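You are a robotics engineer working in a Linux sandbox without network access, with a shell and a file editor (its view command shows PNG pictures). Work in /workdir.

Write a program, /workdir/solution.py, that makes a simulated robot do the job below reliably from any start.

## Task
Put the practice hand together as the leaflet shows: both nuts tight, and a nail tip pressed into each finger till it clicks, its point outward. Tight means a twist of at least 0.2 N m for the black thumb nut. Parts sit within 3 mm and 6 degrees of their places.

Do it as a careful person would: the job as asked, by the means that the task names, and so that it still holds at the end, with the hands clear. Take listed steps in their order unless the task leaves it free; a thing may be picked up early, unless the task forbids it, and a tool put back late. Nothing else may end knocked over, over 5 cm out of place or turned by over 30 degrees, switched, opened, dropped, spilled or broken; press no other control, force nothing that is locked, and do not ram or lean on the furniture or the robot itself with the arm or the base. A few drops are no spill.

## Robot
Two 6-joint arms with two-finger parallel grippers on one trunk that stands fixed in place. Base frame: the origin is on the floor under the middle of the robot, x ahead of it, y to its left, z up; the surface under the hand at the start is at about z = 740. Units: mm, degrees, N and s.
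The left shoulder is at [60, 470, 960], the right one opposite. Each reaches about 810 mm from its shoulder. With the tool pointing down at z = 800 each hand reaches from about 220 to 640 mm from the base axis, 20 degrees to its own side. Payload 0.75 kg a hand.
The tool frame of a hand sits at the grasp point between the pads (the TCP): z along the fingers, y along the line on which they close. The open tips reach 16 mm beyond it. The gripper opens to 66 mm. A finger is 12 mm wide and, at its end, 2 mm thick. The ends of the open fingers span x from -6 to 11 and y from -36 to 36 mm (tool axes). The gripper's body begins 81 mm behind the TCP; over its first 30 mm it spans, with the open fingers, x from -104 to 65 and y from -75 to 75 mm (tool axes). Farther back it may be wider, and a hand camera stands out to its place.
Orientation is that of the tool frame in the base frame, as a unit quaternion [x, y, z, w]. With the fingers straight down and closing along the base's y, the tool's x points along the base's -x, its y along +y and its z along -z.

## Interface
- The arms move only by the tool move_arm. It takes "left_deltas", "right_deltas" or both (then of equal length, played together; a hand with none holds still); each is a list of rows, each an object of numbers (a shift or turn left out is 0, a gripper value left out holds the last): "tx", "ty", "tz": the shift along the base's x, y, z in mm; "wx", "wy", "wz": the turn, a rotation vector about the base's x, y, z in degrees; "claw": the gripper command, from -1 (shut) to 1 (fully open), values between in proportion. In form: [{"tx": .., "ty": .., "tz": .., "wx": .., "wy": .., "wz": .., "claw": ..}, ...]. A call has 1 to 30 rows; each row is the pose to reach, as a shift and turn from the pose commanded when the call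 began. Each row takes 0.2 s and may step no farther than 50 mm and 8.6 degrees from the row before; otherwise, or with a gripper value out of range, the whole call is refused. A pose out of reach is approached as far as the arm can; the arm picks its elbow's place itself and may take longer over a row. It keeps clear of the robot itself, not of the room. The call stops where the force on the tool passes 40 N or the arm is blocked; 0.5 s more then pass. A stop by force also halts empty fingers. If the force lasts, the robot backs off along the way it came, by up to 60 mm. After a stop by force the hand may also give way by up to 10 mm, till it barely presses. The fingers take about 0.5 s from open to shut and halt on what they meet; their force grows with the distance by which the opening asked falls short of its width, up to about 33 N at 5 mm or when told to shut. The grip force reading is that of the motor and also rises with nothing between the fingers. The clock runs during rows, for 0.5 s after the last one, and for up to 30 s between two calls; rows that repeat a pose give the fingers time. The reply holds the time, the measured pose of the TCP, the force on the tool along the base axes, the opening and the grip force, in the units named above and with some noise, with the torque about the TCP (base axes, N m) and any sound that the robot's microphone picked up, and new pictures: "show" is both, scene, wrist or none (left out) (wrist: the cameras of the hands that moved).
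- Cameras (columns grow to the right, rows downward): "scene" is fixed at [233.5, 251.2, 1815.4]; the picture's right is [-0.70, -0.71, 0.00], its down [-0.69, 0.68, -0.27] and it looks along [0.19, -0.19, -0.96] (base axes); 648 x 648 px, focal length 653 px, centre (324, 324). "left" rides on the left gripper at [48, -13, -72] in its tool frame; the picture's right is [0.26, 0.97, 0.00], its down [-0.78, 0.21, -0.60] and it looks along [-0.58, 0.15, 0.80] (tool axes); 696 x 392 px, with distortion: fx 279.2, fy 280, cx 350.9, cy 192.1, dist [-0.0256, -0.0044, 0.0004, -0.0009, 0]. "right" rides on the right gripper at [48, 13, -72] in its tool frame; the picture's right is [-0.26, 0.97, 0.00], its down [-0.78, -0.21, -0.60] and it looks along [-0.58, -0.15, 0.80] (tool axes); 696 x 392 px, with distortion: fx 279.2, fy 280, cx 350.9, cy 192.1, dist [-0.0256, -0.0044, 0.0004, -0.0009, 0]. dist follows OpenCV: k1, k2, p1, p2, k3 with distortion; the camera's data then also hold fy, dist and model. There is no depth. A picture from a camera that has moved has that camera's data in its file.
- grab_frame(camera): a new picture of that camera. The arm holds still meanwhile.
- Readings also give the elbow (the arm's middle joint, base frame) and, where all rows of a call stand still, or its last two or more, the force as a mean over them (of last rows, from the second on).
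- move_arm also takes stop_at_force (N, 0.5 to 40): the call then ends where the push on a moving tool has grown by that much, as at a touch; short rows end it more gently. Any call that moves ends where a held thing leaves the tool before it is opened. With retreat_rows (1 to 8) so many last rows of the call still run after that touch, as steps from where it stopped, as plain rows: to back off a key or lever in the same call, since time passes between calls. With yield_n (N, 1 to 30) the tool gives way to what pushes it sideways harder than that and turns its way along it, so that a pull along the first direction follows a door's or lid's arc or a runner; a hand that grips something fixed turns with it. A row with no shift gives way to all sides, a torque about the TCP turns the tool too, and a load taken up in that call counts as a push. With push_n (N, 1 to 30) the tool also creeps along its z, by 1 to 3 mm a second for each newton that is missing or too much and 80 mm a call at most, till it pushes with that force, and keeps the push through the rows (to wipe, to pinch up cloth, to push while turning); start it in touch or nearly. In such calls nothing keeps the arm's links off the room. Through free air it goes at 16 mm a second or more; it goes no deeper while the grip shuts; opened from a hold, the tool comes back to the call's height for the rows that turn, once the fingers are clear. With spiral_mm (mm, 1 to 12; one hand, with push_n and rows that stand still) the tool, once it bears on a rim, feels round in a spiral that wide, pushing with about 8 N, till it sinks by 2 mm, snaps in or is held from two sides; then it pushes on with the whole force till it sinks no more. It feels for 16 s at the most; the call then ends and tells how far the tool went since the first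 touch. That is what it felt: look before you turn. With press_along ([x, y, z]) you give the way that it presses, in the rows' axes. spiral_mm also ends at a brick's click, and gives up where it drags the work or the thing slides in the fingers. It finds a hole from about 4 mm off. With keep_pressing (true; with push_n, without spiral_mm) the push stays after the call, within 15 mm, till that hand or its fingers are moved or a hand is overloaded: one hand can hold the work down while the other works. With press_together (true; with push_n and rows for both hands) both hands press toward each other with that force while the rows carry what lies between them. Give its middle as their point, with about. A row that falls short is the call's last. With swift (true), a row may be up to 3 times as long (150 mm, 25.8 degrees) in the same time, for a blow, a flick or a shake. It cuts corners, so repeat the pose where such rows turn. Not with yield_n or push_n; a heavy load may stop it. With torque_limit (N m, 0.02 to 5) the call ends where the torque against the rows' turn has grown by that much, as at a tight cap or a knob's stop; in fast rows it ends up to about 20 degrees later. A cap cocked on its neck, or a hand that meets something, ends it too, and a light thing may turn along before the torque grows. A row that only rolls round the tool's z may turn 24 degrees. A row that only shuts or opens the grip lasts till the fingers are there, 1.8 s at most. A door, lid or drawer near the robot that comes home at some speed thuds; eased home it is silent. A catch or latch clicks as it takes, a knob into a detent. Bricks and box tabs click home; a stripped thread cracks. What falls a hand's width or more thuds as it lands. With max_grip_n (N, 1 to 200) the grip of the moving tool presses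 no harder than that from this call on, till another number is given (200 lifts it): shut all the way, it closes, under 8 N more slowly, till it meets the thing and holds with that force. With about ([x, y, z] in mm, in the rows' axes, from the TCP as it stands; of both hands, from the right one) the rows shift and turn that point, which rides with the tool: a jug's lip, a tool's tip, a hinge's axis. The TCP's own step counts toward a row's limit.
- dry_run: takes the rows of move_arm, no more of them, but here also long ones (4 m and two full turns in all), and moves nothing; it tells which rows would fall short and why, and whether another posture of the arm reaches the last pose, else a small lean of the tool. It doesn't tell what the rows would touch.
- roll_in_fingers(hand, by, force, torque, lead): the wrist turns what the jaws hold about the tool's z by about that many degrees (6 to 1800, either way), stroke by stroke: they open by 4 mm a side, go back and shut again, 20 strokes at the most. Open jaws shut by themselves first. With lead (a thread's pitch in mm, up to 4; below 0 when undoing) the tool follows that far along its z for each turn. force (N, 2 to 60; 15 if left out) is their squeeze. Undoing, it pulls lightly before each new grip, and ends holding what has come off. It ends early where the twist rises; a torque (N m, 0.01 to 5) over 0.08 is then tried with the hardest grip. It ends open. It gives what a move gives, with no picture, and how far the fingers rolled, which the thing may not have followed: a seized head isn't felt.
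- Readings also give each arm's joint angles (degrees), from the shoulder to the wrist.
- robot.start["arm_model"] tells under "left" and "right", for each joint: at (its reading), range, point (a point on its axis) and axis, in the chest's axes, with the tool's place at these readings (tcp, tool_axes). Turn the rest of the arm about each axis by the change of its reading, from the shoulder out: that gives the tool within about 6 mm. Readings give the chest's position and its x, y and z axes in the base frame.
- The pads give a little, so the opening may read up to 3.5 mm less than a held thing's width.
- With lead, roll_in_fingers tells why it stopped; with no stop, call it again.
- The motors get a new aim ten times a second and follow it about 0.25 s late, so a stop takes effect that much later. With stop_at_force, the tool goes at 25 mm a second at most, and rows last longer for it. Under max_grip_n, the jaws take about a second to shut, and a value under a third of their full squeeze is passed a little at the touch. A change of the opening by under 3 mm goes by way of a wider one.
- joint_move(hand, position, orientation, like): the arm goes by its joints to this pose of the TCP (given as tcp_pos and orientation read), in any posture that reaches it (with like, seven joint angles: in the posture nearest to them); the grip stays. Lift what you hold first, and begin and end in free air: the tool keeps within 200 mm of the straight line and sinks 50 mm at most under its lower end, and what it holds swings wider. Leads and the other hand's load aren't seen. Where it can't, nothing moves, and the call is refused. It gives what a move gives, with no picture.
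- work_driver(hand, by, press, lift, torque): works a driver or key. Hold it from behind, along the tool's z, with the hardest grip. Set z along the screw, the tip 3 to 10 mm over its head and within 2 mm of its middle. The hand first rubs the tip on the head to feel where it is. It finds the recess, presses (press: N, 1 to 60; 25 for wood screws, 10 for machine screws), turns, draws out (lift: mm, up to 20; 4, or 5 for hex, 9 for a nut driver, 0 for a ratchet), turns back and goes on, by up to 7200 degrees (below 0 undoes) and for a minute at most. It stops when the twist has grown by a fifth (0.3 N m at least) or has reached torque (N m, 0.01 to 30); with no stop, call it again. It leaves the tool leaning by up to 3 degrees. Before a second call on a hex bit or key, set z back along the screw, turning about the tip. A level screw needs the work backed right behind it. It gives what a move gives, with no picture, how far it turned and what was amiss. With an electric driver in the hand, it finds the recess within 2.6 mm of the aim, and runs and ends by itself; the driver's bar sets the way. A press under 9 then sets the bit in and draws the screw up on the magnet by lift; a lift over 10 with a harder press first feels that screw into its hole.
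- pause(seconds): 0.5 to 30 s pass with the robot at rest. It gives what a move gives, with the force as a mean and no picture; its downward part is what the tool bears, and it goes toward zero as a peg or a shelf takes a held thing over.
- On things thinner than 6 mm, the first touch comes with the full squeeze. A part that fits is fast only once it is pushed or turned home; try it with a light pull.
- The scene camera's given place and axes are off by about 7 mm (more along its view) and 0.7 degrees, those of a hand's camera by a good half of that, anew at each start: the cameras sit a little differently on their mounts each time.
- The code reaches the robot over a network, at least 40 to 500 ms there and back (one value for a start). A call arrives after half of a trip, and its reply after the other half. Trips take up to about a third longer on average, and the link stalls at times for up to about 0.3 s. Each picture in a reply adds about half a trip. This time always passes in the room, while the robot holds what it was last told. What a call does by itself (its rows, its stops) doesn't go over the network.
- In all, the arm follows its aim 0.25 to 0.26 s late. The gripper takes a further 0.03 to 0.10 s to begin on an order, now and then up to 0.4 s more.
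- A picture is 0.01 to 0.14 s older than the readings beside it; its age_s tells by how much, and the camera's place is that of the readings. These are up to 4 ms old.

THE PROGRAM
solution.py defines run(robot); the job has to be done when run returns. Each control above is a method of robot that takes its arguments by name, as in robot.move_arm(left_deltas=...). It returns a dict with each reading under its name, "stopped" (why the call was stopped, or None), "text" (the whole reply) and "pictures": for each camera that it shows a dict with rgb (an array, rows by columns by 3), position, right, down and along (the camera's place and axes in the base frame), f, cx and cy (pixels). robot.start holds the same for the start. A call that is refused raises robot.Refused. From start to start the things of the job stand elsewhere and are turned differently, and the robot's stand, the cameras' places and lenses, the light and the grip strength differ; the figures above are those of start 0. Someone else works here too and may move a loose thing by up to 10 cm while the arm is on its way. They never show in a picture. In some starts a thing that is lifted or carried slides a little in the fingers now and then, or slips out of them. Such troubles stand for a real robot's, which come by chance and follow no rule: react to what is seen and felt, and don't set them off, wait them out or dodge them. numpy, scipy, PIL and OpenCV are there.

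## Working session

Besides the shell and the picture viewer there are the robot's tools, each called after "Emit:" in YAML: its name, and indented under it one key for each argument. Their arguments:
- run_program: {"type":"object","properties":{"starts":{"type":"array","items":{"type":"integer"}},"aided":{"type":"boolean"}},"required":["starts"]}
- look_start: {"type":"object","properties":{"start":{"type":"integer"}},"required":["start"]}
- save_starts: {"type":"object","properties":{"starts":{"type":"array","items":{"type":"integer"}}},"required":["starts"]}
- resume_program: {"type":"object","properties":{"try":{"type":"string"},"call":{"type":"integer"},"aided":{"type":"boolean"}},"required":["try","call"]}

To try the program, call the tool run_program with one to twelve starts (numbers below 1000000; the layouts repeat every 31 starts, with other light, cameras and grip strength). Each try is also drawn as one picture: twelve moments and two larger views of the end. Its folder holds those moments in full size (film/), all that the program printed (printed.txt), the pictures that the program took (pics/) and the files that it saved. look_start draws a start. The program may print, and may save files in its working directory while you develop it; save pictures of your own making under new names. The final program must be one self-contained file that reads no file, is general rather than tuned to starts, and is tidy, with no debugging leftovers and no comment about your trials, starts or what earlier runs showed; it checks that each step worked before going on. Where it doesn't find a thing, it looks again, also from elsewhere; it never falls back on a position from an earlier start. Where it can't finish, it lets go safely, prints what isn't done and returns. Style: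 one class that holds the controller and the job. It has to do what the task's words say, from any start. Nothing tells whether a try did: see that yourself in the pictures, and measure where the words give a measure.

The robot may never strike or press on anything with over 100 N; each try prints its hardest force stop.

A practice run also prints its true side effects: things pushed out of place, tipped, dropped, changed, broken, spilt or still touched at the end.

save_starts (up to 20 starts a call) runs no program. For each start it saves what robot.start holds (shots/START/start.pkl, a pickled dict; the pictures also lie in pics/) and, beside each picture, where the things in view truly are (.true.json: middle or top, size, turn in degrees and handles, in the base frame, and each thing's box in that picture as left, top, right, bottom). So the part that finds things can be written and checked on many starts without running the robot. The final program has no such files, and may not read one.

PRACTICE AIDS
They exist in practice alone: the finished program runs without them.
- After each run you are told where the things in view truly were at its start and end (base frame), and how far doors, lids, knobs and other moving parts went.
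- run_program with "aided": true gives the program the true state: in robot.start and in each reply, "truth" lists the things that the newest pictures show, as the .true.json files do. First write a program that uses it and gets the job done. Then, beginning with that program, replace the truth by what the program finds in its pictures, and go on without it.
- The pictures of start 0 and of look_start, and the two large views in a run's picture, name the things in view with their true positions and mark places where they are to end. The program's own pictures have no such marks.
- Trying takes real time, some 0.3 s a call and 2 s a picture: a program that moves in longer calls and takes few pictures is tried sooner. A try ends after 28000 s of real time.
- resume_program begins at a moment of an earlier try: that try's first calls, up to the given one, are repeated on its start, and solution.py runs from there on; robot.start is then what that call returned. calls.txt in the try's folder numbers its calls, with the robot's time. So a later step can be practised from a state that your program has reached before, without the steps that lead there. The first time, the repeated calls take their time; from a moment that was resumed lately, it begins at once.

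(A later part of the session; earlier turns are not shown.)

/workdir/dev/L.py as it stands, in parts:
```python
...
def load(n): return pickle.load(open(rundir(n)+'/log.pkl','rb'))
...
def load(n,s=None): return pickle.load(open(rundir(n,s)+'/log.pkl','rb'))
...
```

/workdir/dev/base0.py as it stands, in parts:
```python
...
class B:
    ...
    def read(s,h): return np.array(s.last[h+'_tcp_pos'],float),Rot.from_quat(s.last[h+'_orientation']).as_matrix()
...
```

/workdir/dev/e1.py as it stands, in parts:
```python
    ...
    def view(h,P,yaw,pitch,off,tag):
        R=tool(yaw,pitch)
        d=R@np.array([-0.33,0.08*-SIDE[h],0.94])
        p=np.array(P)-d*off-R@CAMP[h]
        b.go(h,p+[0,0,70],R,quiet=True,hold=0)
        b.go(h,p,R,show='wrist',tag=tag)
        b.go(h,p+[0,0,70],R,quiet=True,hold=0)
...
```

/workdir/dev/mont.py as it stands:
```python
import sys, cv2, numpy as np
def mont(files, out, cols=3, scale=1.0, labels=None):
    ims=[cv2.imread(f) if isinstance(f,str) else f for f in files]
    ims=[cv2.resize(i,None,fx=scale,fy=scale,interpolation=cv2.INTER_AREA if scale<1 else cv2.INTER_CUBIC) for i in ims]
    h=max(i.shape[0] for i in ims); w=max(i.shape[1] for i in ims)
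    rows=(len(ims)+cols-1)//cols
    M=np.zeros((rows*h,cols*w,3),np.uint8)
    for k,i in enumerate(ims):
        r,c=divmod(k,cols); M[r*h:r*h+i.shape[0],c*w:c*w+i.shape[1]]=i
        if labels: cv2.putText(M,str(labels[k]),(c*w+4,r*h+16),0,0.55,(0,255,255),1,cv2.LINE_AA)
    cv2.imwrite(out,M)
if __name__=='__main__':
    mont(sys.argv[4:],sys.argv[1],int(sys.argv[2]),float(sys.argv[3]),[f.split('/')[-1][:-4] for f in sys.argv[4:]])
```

View /workdir/v/a.png

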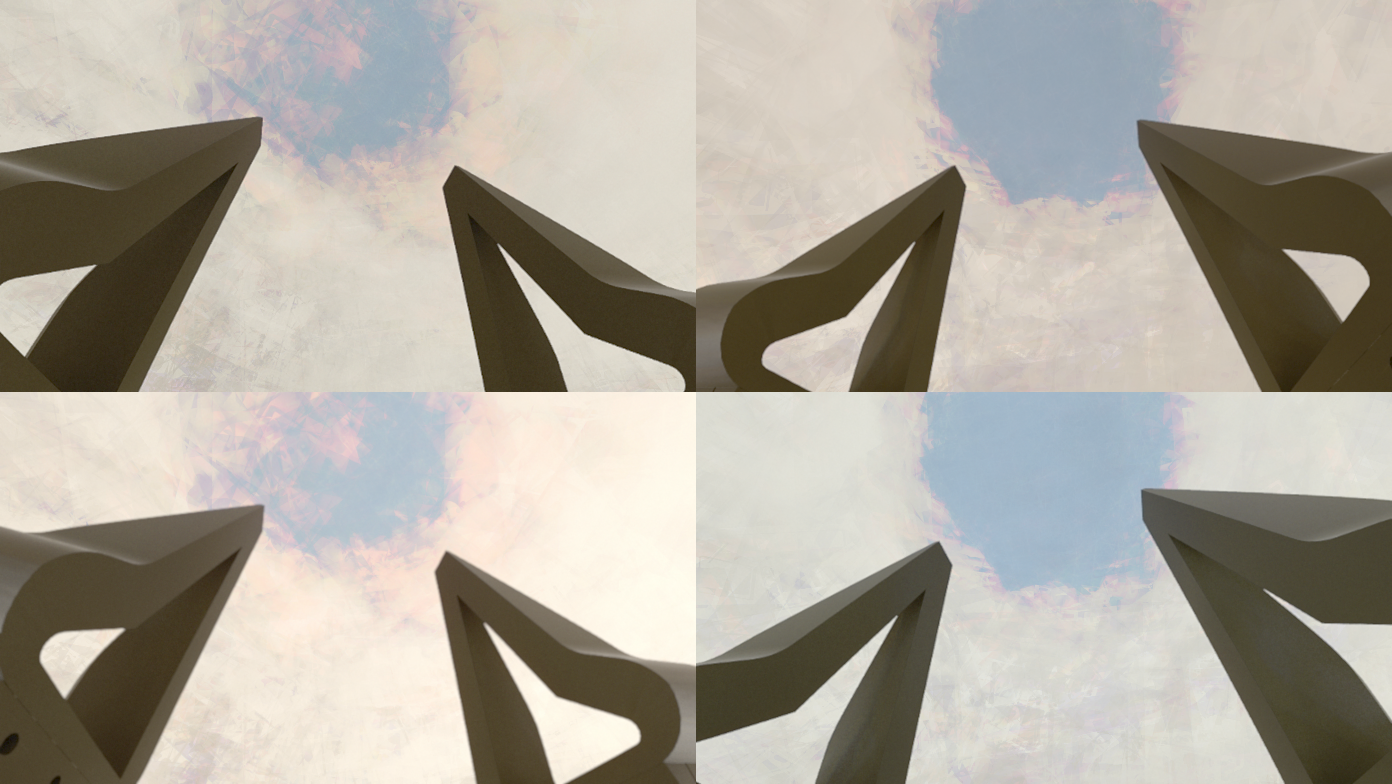

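```bash
cd /workdir; cat > dev/p0_geom.py <<'E'
"""Assembles the practice hand with two arms, guided by the hand cameras.

Units are mm, degrees, N and s. A pose is a 4 x 4 matrix. A twist is a shift
followed by a rotation vector, both in base axes and about the pose's origin.
"""
from types import SimpleNamespace as Record

import cv2
import numpy as np
from scipy.spatial import ConvexHull
from scipy.spatial.transform import Rotation

cv2.setNumThreads(1)

# ---------------------------------------------------------------- poses

RAD = np.pi / 180
UP = np.array([0.0, 0.0, 1.0])
DOWN = np.diag([-1.0, 1.0, -1.0])
norm = np.linalg.norm


def turn(vector):
    return cv2.Rodrigues(np.asarray(vector, float) * RAD)[0]


def turn_vector(matrix):
    return Rotation.from_matrix(matrix).as_rotvec() / RAD


def rx(angle):
    return turn([angle, 0, 0])


def ry(angle):
    return turn([0, angle, 0])


def rz(angle):
    return turn([0, 0, angle])


def wrap(angle):
    return (angle + 180) % 360 - 180


def unit(vector):
    return vector / np.maximum(norm(vector, axis=-1, keepdims=True), 1e-9)


def pose(place=(0, 0, 0), axes=None):
    result = np.eye(4)
    result[:3, 3] = place
    if axes is not None:
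        result[:3, :3] = axes
    return result


def flat(x, y, z, yaw=0.0):
    return pose((x, y, z), rz(yaw))


def inverse(frame):
    return pose(-frame[:3, 3] @ frame[:3, :3], frame[:3, :3].T)


def carry(frame, points):
    return np.asarray(points, float) @ frame[:3, :3].T + frame[:3, 3]


def shifted(frame, shift):
    return pose(frame[:3, 3] + shift, frame[:3, :3])


def twisted(frame, twist):
    return pose(frame[:3, 3] + twist[:3], turn(twist[3:]) @ frame[:3, :3])


def twist_between(start, end):
    return np.r_[end[:3, 3] - start[:3, 3], turn_vector(end[:3, :3] @ start[:3, :3].T)]


def bearing(vector):
    return np.arctan2(vector[1], vector[0]) / RAD


def yaw_of(frame):
    return bearing(frame[:, 0])


def tilt_of(frame):
    return np.arccos(np.clip(frame[2, 2], -1, 1)) / RAD


def lever(offset):
    """Matrix that restates a twist about a point `offset` away from its origin."""
    result = np.eye(6)
    result[:3, 3:] = np.cross(np.eye(3), offset).T * RAD
    return result


def both(axes):
    """Matrix that restates a twist given in `axes` in base axes."""
    return np.kron(np.eye(2), axes[:3, :3])


E
cat > dev/p2_vision.py <<'E'
# ---------------------------------------------------------------- fitting shapes to pictures

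TABLE, BLUE, WHITE, SKIN, PURPLE, RED, BLACK, HOLE, STEEL, JAW = range(10)
TINTS = np.array([[170, 170, 170], [85, 115, 155], [200, 200, 200], [205, 160, 138], [105, 72, 150],
                  [165, 30, 38], [35, 35, 38], [25, 22, 22], [110, 110, 110], [18, 18, 18]], float)


def contrast_table():
    """For each pair of tints, the colour direction that tells them apart whatever the shading."""
    step = TINTS[:, None] - TINTS[None]
    grey = step.mean(axis=2, keepdims=True)
    dark = TINTS.max(axis=1) < 50
    share = np.where(dark[:, None] | dark[None], 1.0, 0.08)[..., None]
    table = unit(step - grey + share * grey + 1e-6)
    either_way = (norm(step - grey, axis=2) < 15) & (dark[:, None] == dark[None])
    table[either_way] = 3 ** -0.5
    return table, either_way


CONTRAST, EITHER_WAY = contrast_table()


def shape(*pieces):
    """A rigid body made of convex pieces, each given as (tint, corner points)."""
    planes, starts, ends, faces, owner = [], [], [], [], []
    for index, (_, points) in enumerate(pieces):
        hull = ConvexHull(points)
        starts.append(sum(map(len, planes)))
        planes.append(np.unique(hull.equations.round(4), axis=0))
        face, slot = np.nonzero(hull.neighbors > np.arange(len(hull.neighbors))[:, None])
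        pair = np.stack([hull.equations[face, :3], hull.equations[hull.neighbors[face, slot], :3]], axis=1)
        corners = np.stack([hull.simplices[face, (slot + 1) % 3], hull.simplices[face, (slot + 2) % 3]], axis=1)
        for (a, b), normals in zip(hull.points[corners], pair):
            if normals[0] @ normals[1] < 0.99999:
                cuts = np.linspace(a, b, int(norm(b - a) / 12) + 2)
                ends += zip(cuts[:-1], cuts[1:])
                faces += [normals] * (len(cuts) - 1)
                owner += [index] * (len(cuts) - 1)
    points = np.vstack([points for _, points in pieces])
    middle = (points.min(axis=0) + points.max(axis=0)) / 2
    return Record(pieces=pieces, planes=np.vstack(planes).astype(np.float32), starts=np.array(starts),
                  ends=np.array(ends), faces=np.array(faces), owner=np.array(owner),
                  tints=np.array([tint for tint, _ in pieces]), points=points,
                  middle=middle, radius=norm(points - middle, axis=1).max())


def project(view, points):
    """Pixels and depths of points given in the base frame."""
    local = (np.asarray(points, float) - view.pose[:3, 3]) @ view.pose[:3, :3]
    depth = local[..., 2]
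    return local[..., :2] / np.maximum(depth, 1)[..., None] * view.focal + view.centre, depth


def rays(view, pixels):
    """Lines of sight through pixels, scaled to a depth of one."""
    plane = (np.asarray(pixels, float) - view.centre) / view.focal
    return np.concatenate([plane, np.ones_like(plane[..., :1])], axis=-1) @ view.pose[:3, :3].T


def on_level(view, pixels, height):
    sight = rays(view, pixels)
    reach = (height - view.pose[2, 3]) / np.minimum(sight[..., 2:], -1e-3)
    return view.pose[:3, 3] + sight * reach


def sample(image, pixels):
    pixels = np.asarray(pixels, np.float32)
    grid = pixels.reshape(len(pixels), -1, 2)
    return cv2.remap(image, grid, None, cv2.INTER_LINEAR).reshape(pixels.shape[:-1] + image.shape[2:])


def cast(view, pixels, bodies):
    """For each pixel: depth, body, piece and tint of the nearest of the (shape, pose) bodies."""
    sight, eye = rays(view, pixels), view.pose[:3, 3]
    heading = unit(sight)
    depth = np.full(len(sight), np.inf)
    body, piece, tint = np.full(len(sight), -1), np.full(len(sight), -1), np.full(len(sight), TABLE)
    for index, (form, frame) in enumerate(bodies):
        offset = carry(frame, form.middle) - eye
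        near = np.nonzero(offset @ offset - np.maximum(heading @ offset, 0) ** 2 < form.radius ** 2)[0]
        if not len(near):
            continue
        gap = -(form.planes[:, :3] @ carry(inverse(frame), eye) + form.planes[:, 3]).astype(np.float32)
        slope = (sight[near] @ frame[:3, :3]).astype(np.float32) @ form.planes[:, :3].T
        slope[slope == 0] = 1e-9
        reach = gap / slope
        enter = np.maximum.reduceat(np.where(slope < 0, reach, 0), form.starts, axis=1)
        leave = np.minimum.reduceat(np.where(slope > 0, reach, 1e9), form.starts, axis=1)
        enter[enter >= leave] = np.inf
        closer = enter.min(axis=1) < depth[near]
        near, first = near[closer], enter.argmin(axis=1)[closer]
        depth[near], body[near], piece[near] = enter.min(axis=1)[closer], index, first
        tint[near] = form.tints[first]
    return depth, body, piece, tint


def outline(view, form, frame, others, count=260):
    """Points on the edges of a body that ought to show in the picture, or None."""
    eye = carry(inverse(frame), view.pose[:3, 3])
    facing = np.einsum('ijk,ik->ij', form.faces, unit(eye - form.ends[:, 0]))
    rim = (facing[:, 0] > 0) != (facing[:, 1] > 0)
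    sharp = np.einsum('ij,ij->i', form.faces[:, 0], form.faces[:, 1]) < 0.3
    crease = sharp & (facing.min(axis=1) > 0) & (form.faces[:, :, 2].max(axis=1) > 0.9)
    crease &= ~np.isin(form.tints[form.owner], (HOLE, JAW, STEEL))
    corners, depth = project(view, carry(frame, form.ends))
    size = np.array(view.rgb.shape[1::-1])
    framed = ((corners > -30) & (corners < size + 30)).all(axis=(1, 2)) & (depth.min(axis=1) > 20)
    chosen = np.nonzero((rim | crease) & framed)[0]
    if not len(chosen):
        return None
    length = norm(corners[chosen, 1] - corners[chosen, 0], axis=1) + 1e-9
    total = np.cumsum(length)
    marks = np.arange(0.5, total[-1], max(2.0, total[-1] / count))
    if not len(marks):
        return None
    slot = np.searchsorted(total, marks)
    edge, part = chosen[slot], ((total[slot] - marks) / length[slot])[:, None]
    points = form.ends[edge, 0] * part + form.ends[edge, 1] * (1 - part)
    pixels, depth = project(view, carry(frame, points))
    normal = unit(corners[edge, 1] - corners[edge, 0]) @ [[0, 1], [-1, 0]]
    faces = form.faces[edge]
    top = faces[np.arange(len(edge)), faces[:, :, 2].argmax(axis=1)]
    outward = faces.sum(axis=1) - crease[edge, None] * 2 * top
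    beyond = project(view, carry(frame, points + 0.1 * outward))[0] - pixels
    normal *= np.where((beyond * normal).sum(axis=1) < 0, -1, 1)[:, None]
    found = cast(view, np.vstack([pixels - 0.4 * normal, pixels + 1.5 * normal]), [(form, frame)] + others)
    (_, far), (body, next_body), (piece, next_piece), (tint, next_tint) = (np.split(a, 2) for a in found)
    same_piece = (next_body == 0) & (next_piece == piece)
    keep = (body == 0) & (piece == form.owner[edge]) & (crease[edge] == same_piece)
    keep &= same_piece | (far > depth - 4)
    keep &= same_piece | (tint != next_tint) | (far > depth + 6)
    keep &= sample(view.clear, pixels) > 0.99
    if not keep.any():
        return None
    return Record(points=points[keep], pixels=pixels[keep], normal=normal[keep], piece=piece[keep],
                  tint=tint[keep], colour=CONTRAST[tint, next_tint][keep],
                  faint=EITHER_WAY[tint, next_tint][keep])


def peaks(response, steps, floor):
    """Places and heights of the three best maxima of each row."""
    left, middle, right = response[:, :-2], response[:, 1:-1], response[:, 2:]
    height = np.where((middle > left) & (middle >= right) & (middle > floor), middle, 0)
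    place = steps[1:-1] + 0.5 * (right - left) / np.maximum(2 * middle - left - right, 1e-6) * (steps[1] - steps[0])
    best = np.argsort(-height, axis=1)[:, :3]
    height, place = np.take_along_axis(height, best, 1), np.take_along_axis(place, best, 1)
    return np.where(height > 0, place, 1e3), height


def find_edges(view, marks, span):
    """Looks across each mark for the colour step that belongs there."""
    steps = np.arange(-span - 1.5, span + 1.6, 0.5)
    across = marks.pixels[:, None] + steps[:, None] * marks.normal[:, None]
    along = (marks.normal @ [[0, 1], [-1, 0]])[:, None]
    colours = sum(sample(view.rgb, across + side * along) for side in (-1, 0, 1)) / 3
    profile = np.einsum('ijk,ik->ij', colours, marks.colour)
    drop = profile[:, :-4] + profile[:, 1:-3] - profile[:, 3:-1] - profile[:, 4:]
    drop = np.where(marks.faint[:, None], abs(drop), drop) * (sample(view.clear, across[:, 2:-2]) > 0.99)
    marks.offset, height = peaks(drop, steps[2:-2], 7.0)
    marks.trust = np.minimum(height / 20, 1) * (height / np.maximum(height[:, :1], 1e-6)) ** 1.5
    marks.trust *= np.where(marks.faint, 0.6, 1)[:, None]
    return marks


def settle(view, marks, frame, prior, stiffness, widths):
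    """Moves a body till its marks lie on the edges found, held back by a prior pose."""
    rows = np.arange(len(marks.points))
    for width in widths:
        points = carry(frame, marks.points)
        pixels, depth = project(view, points)
        miss = marks.offset - ((pixels - marks.pixels) * marks.normal).sum(axis=1)[:, None]
        weight = marks.trust / (1 + (miss / width) ** 2) ** 2
        best = weight.argmax(axis=1)
        miss, weight = miss[rows, best], weight[rows, best]
        plane = (pixels - view.centre) / view.focal
        pull = np.c_[marks.normal, -(marks.normal * plane).sum(axis=1)] @ view.pose[:3, :3].T
        pull *= (view.focal / np.maximum(depth, 20))[:, None]
        slopes = np.c_[pull, np.cross(points - frame[:3, 3], pull) * RAD]
        weighted = slopes.T * weight * min(1, 120 / len(rows)) / max(1, width) ** 2
        certainty = weighted @ slopes
        step = np.linalg.solve(certainty + stiffness, weighted @ miss + stiffness @ twist_between(frame, prior))
        frame = twisted(frame, step)
    marks.miss = miss - slopes @ step
    marks.hit = (abs(marks.miss) < 1.3) & (weight > 0)
    return frame, certainty


def fit(view, form, prior, spread, others=(), spans=(10, 4, 2.5), start=None):
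    """Fits a body to a picture. `spread` is the covariance of the prior pose's twist."""
    frame = prior if start is None else start
    stiffness = np.linalg.inv(spread)
    for span in spans:
        marks = outline(view, form, frame, list(others))
        if marks is None or len(marks.points) < 8:
            return Record(pose=prior, certainty=np.zeros((6, 6)), spread=spread, score=0.0, marks=None)
        find_edges(view, marks, span)
        frame, certainty = settle(view, marks, frame, prior, stiffness, span * np.array([0.9, 0.6, 0.45, 0.35]))
    score = np.average(marks.hit, weights=np.where(marks.faint, 0.4, 1))
    return Record(pose=frame, certainty=certainty, spread=np.linalg.inv(certainty + stiffness),
                  score=score, marks=marks)


def loose(*sigmas):
    return np.diag(np.square(sigmas, dtype=float))


def lens_maps(picture):
    """Where each pixel of the undistorted picture lies in the raw one."""
    height, width = picture['rgb'].shape[:2]
    focal, cx, cy = picture['f'], picture['cx'], picture['cy']
    raw = np.array([[focal, 0, cx], [0, picture.get('fy', focal), cy], [0, 0, 1]])
    ideal = np.array([[focal, 0, cx], [0, focal, cy], [0, 0, 1]])
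    bend = np.array(picture.get('dist', np.zeros(5)), float)
    return cv2.initUndistortRectifyMap(raw, bend, None, ideal, (width, height), cv2.CV_32FC1)


def camera_pose(picture):
    left, _, right = np.linalg.svd(np.array([picture['right'], picture['down'], picture['along']], float).T)
    return pose(picture['position'], left @ right)


def white_balance(rgb):
    """Channel gains that make the table and the other greyish things grey."""
    colours = cv2.blur(rgb.astype(np.float32), (5, 5))[::4, ::4].reshape(-1, 3) + 1
    colours = colours[(colours[:, 1] > 90) & (colours.max(axis=1) < 235)]
    cast_of = np.log(colours / colours[:, 1:2])
    middle = np.array([0.05, 0, -0.1])
    for radius in (0.2, 0.1, 0.06):
        near = norm(cast_of - middle, axis=1) < radius
        if near.any():
            middle = np.median(cast_of[near], axis=0)
    return np.exp(-middle).astype(np.float32)


def make_view(picture, maps, gains):
    rgb = cv2.remap(picture['rgb'].astype(np.float32) * gains, *maps, cv2.INTER_CUBIC)
    clear = np.zeros(rgb.shape[:2], np.float32)
    clear[3:-3, 3:-3] = 1
    return Record(rgb=cv2.GaussianBlur(rgb, (0, 0), 0.6), clear=clear, pose=camera_pose(picture),
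                  focal=float(picture['f']), centre=np.array([picture['cx'], picture['cy']]) - 0.5)


E
cat > dev/V.py <<'E'
import sys,os; sys.path.insert(0,'/workdir/dev')
os.environ['OPENBLAS_NUM_THREADS']='1'
from L import *
for _f in sorted(glob.glob('/workdir/dev/p[0-9]*.py')): exec(compile(open(_f).read(),_f,'exec'))
def img(view): return np.ascontiguousarray(np.clip(view.rgb,0,255).astype(np.uint8)[:,:,::-1])
def draw(view,items,scale=1,box=None,gamma=1):
    im=img(view)
    if gamma!=1: im=(255*(im/255)**gamma).astype(np.uint8)
    o=np.zeros(2)
    if box is not None:
        x0,y0,w,h=map(int,box); o=np.array([x0,y0]); im=cv2.warpAffine(im,np.float32([[1,0,-x0],[0,1,-y0]]),(w,h))
    im=cv2.resize(im,None,fx=scale,fy=scale,interpolation=cv2.INTER_CUBIC)
    for it in items:
        if isinstance(it,tuple):
            m=outline(view,it[0],it[1],[],900)
            if m is None: continue
            px=m.pixels; hit=np.ones(len(px),bool)
        else:
            if it.marks is None: continue
            px=project(view,carry(it.pose,it.marks.points))[0]; hit=it.marks.hit
        for p,h in zip((px-o+0.5)*scale-0.5,hit):
            if abs(p).max()<1e4: cv2.circle(im,tuple(np.round(p).astype(int)),1 if scale>1.5 else 0,(0,255,0) if h else (0,0,255),-1)
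    return im
def overhead(view,frame,x0,x1,y0,y1,z,res):
    X,Y=np.meshgrid(np.arange(x0,x1,res),np.arange(y1,y0,-res))
    px,d=project(view,carry(frame,np.stack([X,Y,X*0+z],-1))); px[d<20]=-99
    px=px.astype(np.float32)
    return cv2.remap(view.rgb,px,None,cv2.INTER_CUBIC),cv2.remap(view.clear,px,None,cv2.INTER_LINEAR),d
E
cat > dev/p3_models.py <<'E'
def circle(radius, x=0.0, y=0.0, sides=24):
    angles = np.arange(sides) * 2 * np.pi / sides
    return np.c_[x + radius * np.cos(angles), y + radius * np.sin(angles)]


def oblong(length, width, x=0.0, y=0.0, yaw=0.0):
    corners = np.array([[1, 1], [-1, 1], [-1, -1], [1, -1]]) * [length / 2, width / 2]
    return corners @ rz(yaw)[:2, :2].T + [x, y]


def prism(plan, low, high):
    return np.vstack([np.c_[plan, np.full(len(plan), z)] for z in (low, high)])
E
cat > dev/c1.py <<'E'
from V import *
import time
def views(run,s,tags=None):
    log=load(run,s); out=[]
    for h in('left','right'):
        p0=log[0]['pictures'][h]; maps=lens_maps(p0); g=white_balance(p0['rgb'])
        m=np.percentile(np.array([l['pictures'][h]['rgb'].max(2) for l in log[4:40]]),50,axis=0).astype(np.float32)
        jaw=cv2.dilate((cv2.remap(m,*maps,1)<75).astype(np.uint8),np.ones((9,9)))
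        for i,l in enumerate(log):
            if h in l['pictures'] and (tags is None or l['tag'] in tags):
                v=make_view(l['pictures'][h],maps,g); v.clear[jaw>0]=0; v.h=h; v.i=i; v.l={k:x for k,x in l.items() if k!='pictures'}
                v.prev={k:x for k,x in log[i-1].items() if k!='pictures'}
                yield v
if __name__=='__main__':
  world=shape((BLUE,prism(oblong(296,776,455,25),740,746)),(WHITE,prism(oblong(242,180,461,25),746,758)),(PURPLE,prism(circle(14.5,470,94),758,786)),
   (PURPLE,prism(oblong(136,48,320,371,64),746,774)),(BLACK,prism(circle(13,561,-264),746,759)),(BLACK,prism(circle(13,616,-236),741,754)))
  ims=[]
  for v in views(7,0,['rand']):
    if v.i>9: continue
    t=time.time()
    A=lever(-v.pose[:3,3]); S=A@loose(8,8,8,3,3,3)@A.T
    r=fit(v,world,np.eye(4),S,spans=(25,15,8,4,2.5))
    print(v.h,v.i,twist_between(v.pose,inverse(r.pose)@v.pose),r.score,time.time()-t)
    ims.append(draw(v,[r],2))
  mont(ims[:4]+ims[6:8],'v/a.png',2,0.6)
E
cd dev && python3 -c "
import os; os.chdir('/workdir'); import sys; sys.path.insert(0,'dev'); exec(open('dev/c1.py').read())"
```

```text
left 4 [-10.21  -0.73  -8.69   2.07  -1.48   1.45] 0.6483333333333333 0.056739091873168945
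left 5 [-6.56 -7.05 -6.27  1.75 -1.41  2.14] 0.6857887874837028 0.03196907043457031
left 6 [  0.27 -10.79   0.59  -1.52  -1.15  -0.3 ] 0.5640138408304498 0.02174544334411621
left 7 [-2.17 -4.43 -0.09 -1.61 -0.85  0.12] 0.700164744645799 0.02225470542907715
left 8 [-2.8  -4.1  -7.93  1.66 -2.08  1.59] 0.6727272727272727 0.022132158279418945
left 9 [-3.59 -4.35 -7.21  0.55 -1.15  1.57] 0.7005025125628142 0.026644468307495117
right 4 [-3.17  5.08 -4.31  0.83 -1.63 -2.48] 0.9429477020602219 0.02412247657775879
right 5 [-0.57 -0.06 -3.17  0.74 -0.2  -2.13] 0.6084977238239757 0.022304773330688477
right 6 [-3.92 -4.42 -0.37 -0.57 -0.92 -2.55] 0.6576271186440679 0.024023771286010742
right 7 [-0.16 -0.91 -2.54  1.19 -1.3  -1.19] 0.6320907617504051 0.02181696891784668
right 8 [-8.43  0.08 -4.64 -0.21 -1.92 -2.11] 0.7191142191142191 0.023531198501586914
right 9 [-8.96 10.27 -3.25 -0.27 -2.73 -1.09] 0.7293640054127197 0.020896196365356445
```

View /workdir/v/a.png

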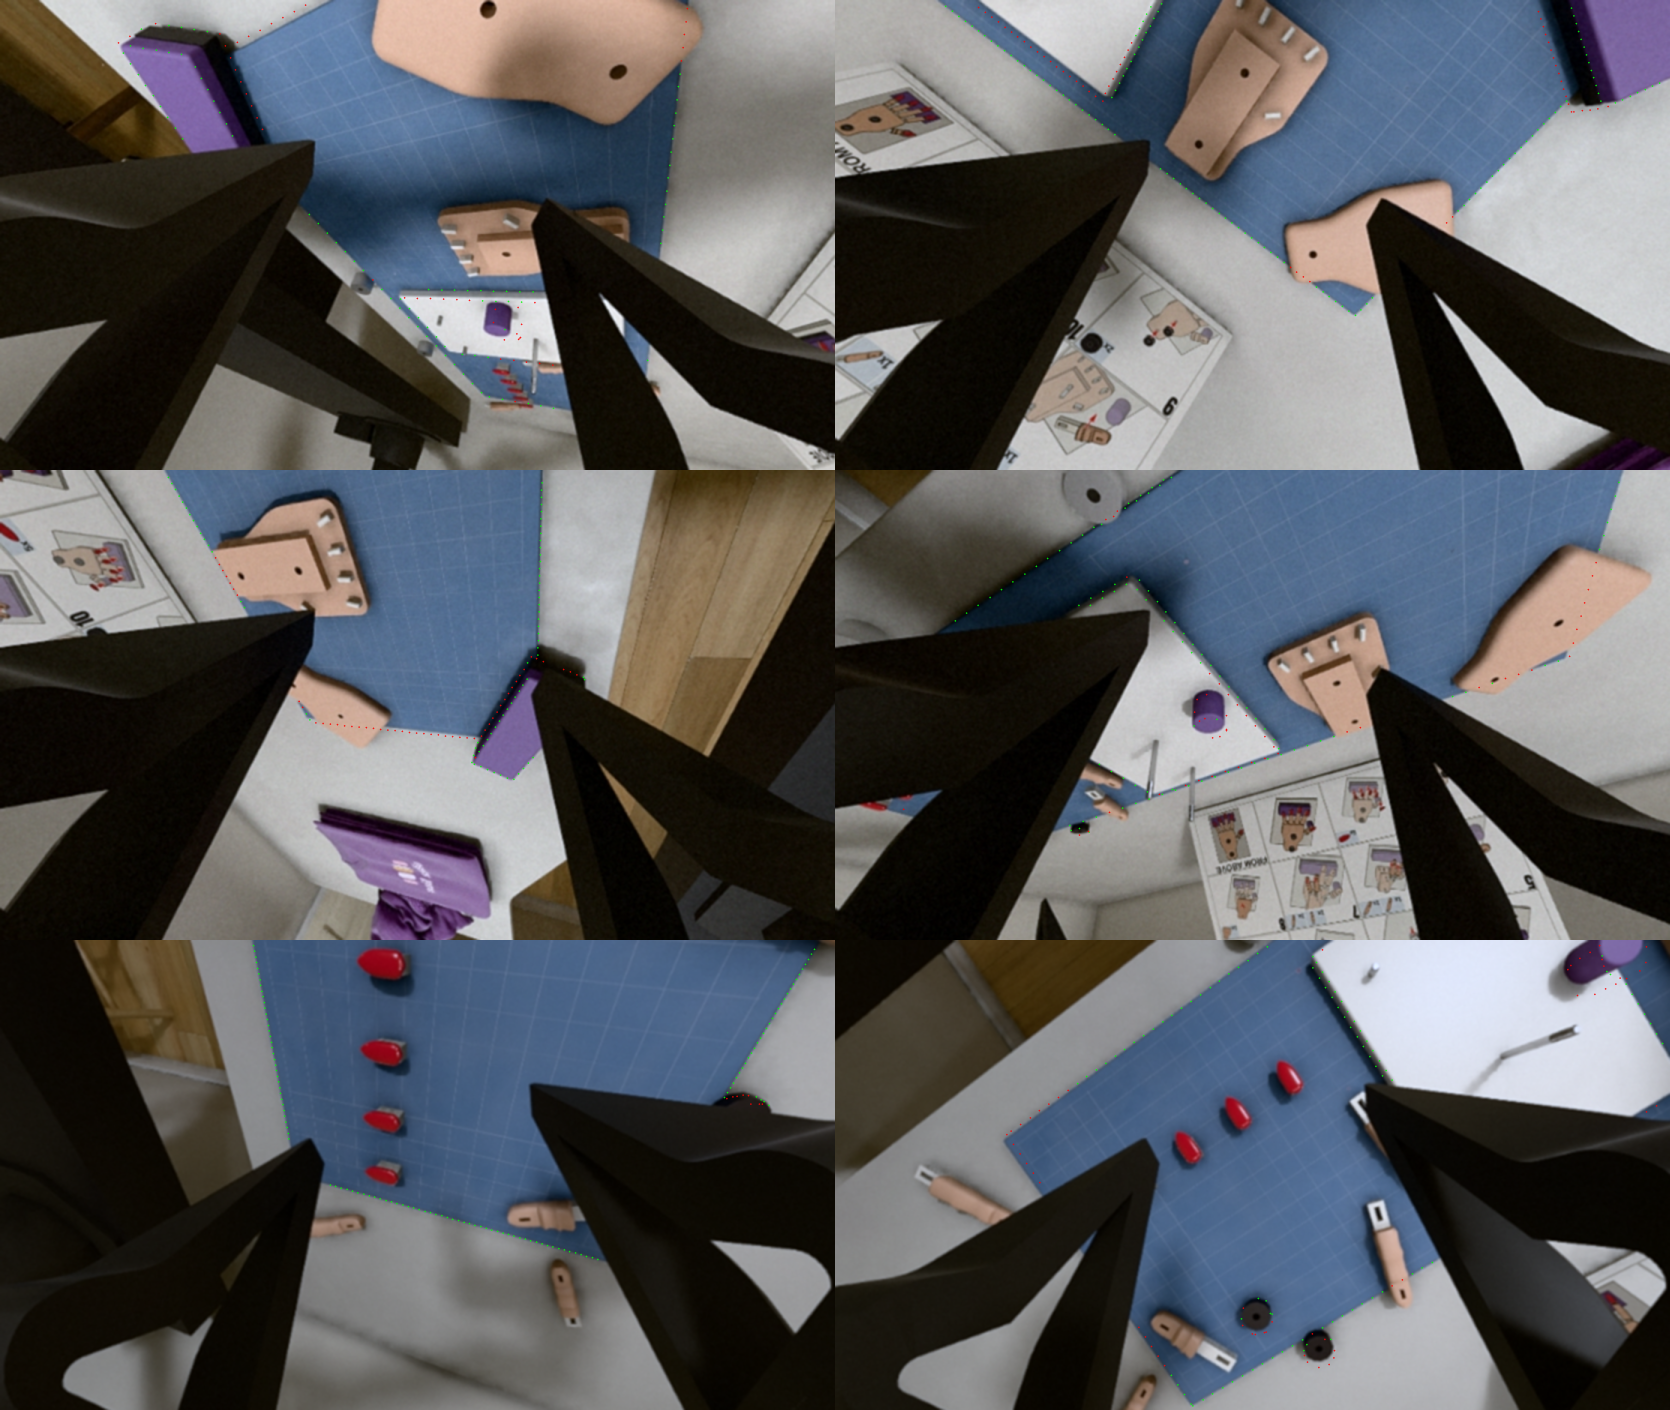

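```bash
cd /workdir; cat > dev/ba.py <<'E'
"""offline: joint fit of shape parameters, object poses and camera poses"""
from V import *
from c1 import views
import scipy.sparse as sp, scipy.sparse.linalg as spl
def bary(pts,X):
    h=ConvexHull(pts); E=np.unique(np.sort(np.vstack([h.simplices[:,[0,1]],h.simplices[:,[1,2]],h.simplices[:,[0,2]]]),1),axis=0)
    return E
def small(v):
    v.u8=np.clip(v.rgb*0.85,0,255).round().astype(np.uint8); v.c8=v.clear.astype(np.uint8); v.rgb=v.clear=None; return v
def big(v):
    w=Record(**v.__dict__); w.rgb=v.u8.astype(np.float32)/0.85; w.clear=v.c8.astype(np.float32); return w
def bundle(VS,builders,objs,P,SIG,P0,spans,count=260,camsig=(8,8,8,3,3,3),occl=lambda v:[]):
    """builders: kind->f(P)->pieces ; objs: list of (kind, f(P,v)->pose or None)"""
    names=[k for k in P if SIG.get(k,0)>0]; n=len(names)
    for span in spans:
        forms={k:shape(*f(Record(**P))) for k,f in builders.items()}
        dV={}; ED={}
        for k,f in builders.items():
            base=forms[k].pieces; D=[np.zeros(p.shape+(n,)) for _,p in base]
            for j,nm in enumerate(names):
                for d,(_,a),(_,b) in zip(D,base,f(Record(**dict(P,**{nm:P[nm]+0.01})))): d[:,:,j]=(b-a)/0.01
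            dV[k]=D; ED[k]=[bary(p,None) for _,p in base]
        N=n+6*len(VS); H=np.zeros((N,N)); g=np.zeros(N); stat={}; blocks=[]
        for vi,v0 in enumerate(VS):
            v=big(v0); R=Record(**P)
            here=[(k,f,f(R,v)) for k,f in objs]; here=[o for o in here if o[2] is not None]
            bodies=[(forms[k],T) for k,f,T in here]; rowsJ=[]; offs=[]; trs=[]; kinds=[]
            for oi,(k,f,T) in enumerate(here):
                px,d=project(v,carry(T,forms[k].middle))
                if forms[k].radius<100 and (d<30 or d>450 or abs(px-v.centre).max()>450): continue
                m=outline(v,forms[k],T,bodies[:oi]+bodies[oi+1:]+occl(v),count)
                if m is None: continue
                find_edges(v,m,span)
                X=carry(T,m.points); px,d=project(v,X); pl=(px-v.centre)/v.focal
                pull=np.c_[m.normal,-(m.normal*pl).sum(1)]@v.pose[:3,:3].T*(v.focal/d)[:,None]
                dX=np.zeros((len(X),3,n))
                for pc in np.unique(m.piece):
                    s=m.piece==pc; pts=forms[k].pieces[pc][1]; E=ED[k][pc]; a=pts[E[:,0]]; b=pts[E[:,1]]-a
                    t=np.clip(((m.points[s,None]-a)*b).sum(2)/(b*b).sum(1),0,1); e=norm(m.points[s,None]-a-t[...,None]*b,axis=2).argmin(1); t=t[np.arange(len(e)),e][:,None,None]
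                    dX[s]=T[:3,:3]@(dV[k][pc][E[e,0]]*(1-t)+dV[k][pc][E[e,1]]*t)
                for j,nm in enumerate(names):
                    if nm.startswith('o_'):
                        setattr(R,nm,P[nm]+0.01); T2=f(R,v); setattr(R,nm,P[nm])
                        if (T2!=T).any(): dX[:,:,j]+=(carry(T2,m.points)-X)/0.01
                J=np.c_[np.einsum('ij,ijk->ik',pull,dX),-pull,-np.cross(X-v.pose[:3,3],pull)*RAD]
                rowsJ.append(J); offs.append(m.offset); trs.append(m.trust); kinds+= [k]*len(J)
            blocks.append((np.vstack(rowsJ).astype(np.float32),np.vstack(offs),np.vstack(trs),np.array(kinds)) if rowsJ else None)
        x=np.zeros(N)
        for width in span*np.array([0.9,0.6,0.45,0.35]):
            H[:]=0; g[:]=0; stat={}
            for j,nm in enumerate(names): H[j,j]+=1/SIG[nm]**2; g[j]+=(P0[nm]-P[nm]-x[j])/SIG[nm]**2
            for vi,(v,B) in enumerate(zip(VS,blocks)):
                c=np.arange(n+6*vi,n+6*vi+6); K=1/np.square(camsig)
                H[c,c]+=K; g[c]+=K*(twist_between(v.pose,v.prior)-x[c])
                if B is None: continue
                J,off,tr,kinds=B; idx=np.r_[np.arange(n),c]
                miss=off-(J@x[idx])[:,None]; w=tr/(1+(miss/width)**2)**2; b=w.argmax(1); r=np.arange(len(b)); miss,w=miss[r,b],w[r,b]/max(1,width)**2
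                HH=(J.T*w)@J; H[np.ix_(idx,idx)]+=HH; g[idx]+=(J.T*w)@miss; v.H=HH[n:,n:]; v.hit=(abs(miss)<1.3).mean()
                for k in set(kinds): stat.setdefault(str(k),[]).append(miss[kinds==k])
            x+=np.linalg.solve(H,g)
        for j,nm in enumerate(names): P[nm]+=x[j]
        for vi,v in enumerate(VS): v.pose=twisted(v.pose,x[n+6*vi:n+6*vi+6])
        print(span,' '.join(f'{k}:{np.median(abs(np.concatenate(s))):.2f}/{(abs(np.concatenate(s))<1.3).mean():.2f}' for k,s in stat.items()))
    print(', '.join(f'{k}={P[k]:.1f}' for k in names))
    return forms
E
cat > dev/c2.py <<'E'
from ba import *
VS=[]
for s in (0,31,62):
    for v in views(7,s,['rand','s0']): v.s=s; v.prior=v.pose; v.read=v.pose; VS.append(small(v))
P=dict(mx=455,my=25,ml=296,mw=776,th=12,pr=14.5,px=-9,py=-69,ph=40,rl=242,rw=180,bl=136,bw=48,bh=28,o_bx=320,o_by=371,o_ba=64)
SIG={k:5 for k in P}; SIG.update(rl=.3,rw=.3,bl=.3,bw=.3,bh=.3,o_bx=.3,o_by=.3,o_ba=.3)
Bd=dict(mat=lambda p:[(BLUE,prism(oblong(p.ml,p.mw,p.mx,p.my),740,746))],
  rest=lambda p:[(WHITE,prism(oblong(p.rl,p.rw),0,p.th)),(PURPLE,prism(circle(p.pr,p.px,p.py),p.th,p.ph))],
  bol=lambda p:[(PURPLE,prism(oblong(p.bl,p.bw),0,p.bh))],nut=lambda p:[(BLACK,prism(circle(13),0,13))],
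  riser=lambda p:[(WHITE,prism(circle(14),0,18)),(HOLE,prism(circle(3.5),17,18.02))])
O=[('mat',lambda p,v:np.eye(4)),('rest',lambda p,v:flat(461,25,746,180)),('bol',lambda p,v:flat(p.o_bx,p.o_by,746,p.o_ba)),('nut',lambda p,v:flat(561,-264,746)),('riser',lambda p,v:flat(294,133,740)),('riser',lambda p,v:flat(286,-86,740))]
bundle(VS,Bd,O,P,SIG,dict(P),(25,15,10,6,4,2.5))
print(np.sort([v.hit for v in VS])[::10])
pickle.dump(VS,open('/workdir/dev/vs.pkl','wb'))
E
time python3 dev/c2.py
cat > dev/c3.py <<'E'
from ba import *
VS=pickle.load(open('/workdir/dev/vs.pkl','rb'))
def avg(frame,box,z,res,maxd=330,mincos=0.6):
    S=0;W=1e-9
    for v in VS:
        if v.hit<0.6: continue
        w=big(v); im,c,d=overhead(w,frame,*box,z,res)
        X,Y=np.meshgrid(np.arange(box[0],box[1],res),np.arange(box[3],box[2],-res)); D=v.pose[:3,3]-carry(frame,np.stack([X,Y,X*0+z],-1)); dist=norm(D,axis=2)
        wt=(c>0.99)*(D[...,2]/dist>mincos)*(200/dist)**4
        S=S+im*wt[...,None]; W=W+wt
    return np.clip(S/W[...,None],0,255)[:,:,::-1].astype(np.uint8).copy()
def grid(im,box,res,step=10):
    for x in range(int(np.ceil(box[0]/step))*step,box[1],step):
        u=int((x-box[0])/res); im[::4,u]=(0,255,0); cv2.putText(im,str(x),(u-8,10),0,0.35,(0,255,255))
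    for y in range(int(np.ceil((box[2]+1)/step))*step,box[3],step):
        u=int((box[3]-y)/res); im[u,::4]=(0,255,0); cv2.putText(im,str(y),(0,u),0,0.35,(0,255,255))
    return im
if __name__=='__main__':
    b=(-80,80,-55,55); r=0.25
    ims=[grid(avg(flat(517,205,746,180),b,z,r),b,r) for z in (9,18)]+[grid(avg(flat(547,370,746,137),b,z,r),b,r) for z in (7,14)]
    b=(-130,130,-100,100); ims.append(grid(avg(flat(461,25,746,180),b,12,0.46),b,0.46,20))
    b=(-400,400,-160,160); m=avg(flat(455,25,746,-90),b,0,1.25).astype(float).mean(2); ims.append(cv2.cvtColor(np.clip(128+15*(m-cv2.medianBlur(m.astype(np.float32),5)),0,255).astype(np.uint8),cv2.COLOR_GRAY2BGR))
    mont(ims,'/workdir/v/a.png',2)
E
time python3 dev/c3.py
```

```text
25 rest:0.94/0.59 mat:0.52/0.75 bol:1.01/0.57 riser:4.49/0.17 nut:2.94/0.26
15 rest:0.50/0.79 mat:0.28/0.87 bol:0.45/0.78 riser:0.86/0.60 nut:1.21/0.53
10 rest:0.40/0.87 mat:0.19/0.89 bol:0.32/0.84 riser:0.45/0.77 nut:0.74/0.70
6 rest:0.33/0.92 mat:0.15/0.90 bol:0.26/0.87 riser:0.36/0.84 nut:0.59/0.75
4 rest:0.29/0.92 mat:0.14/0.90 bol:0.23/0.88 riser:0.34/0.85 nut:0.56/0.77
2.5 rest:0.27/0.91 mat:0.13/0.90 bol:0.22/0.88 riser:0.34/0.86 nut:0.55/0.77
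mx=457.8, my=19.8, ml=297.8, mw=778.2, th=10.6, pr=13.5, px=-2.3, py=-70.1, ph=38.3, rl=241.2, rw=178.8, bl=134.7, bw=47.0, bh=26.6, o_bx=320.1, o_by=371.0, o_ba=64.4
[0.59 0.73 0.77 0.81 0.84 0.86 0.86 0.88 0.88 0.89 0.9  0.91 0.92 0.92 0.93 0.93 0.94 0.95 0.95 0.95 0.97 0.98 1.  ]
real	0m25.421s
user	0m24.486s
sys	0m0.800s

real	0m59.815s
user	0m55.764s
sys	0m4.023s
```

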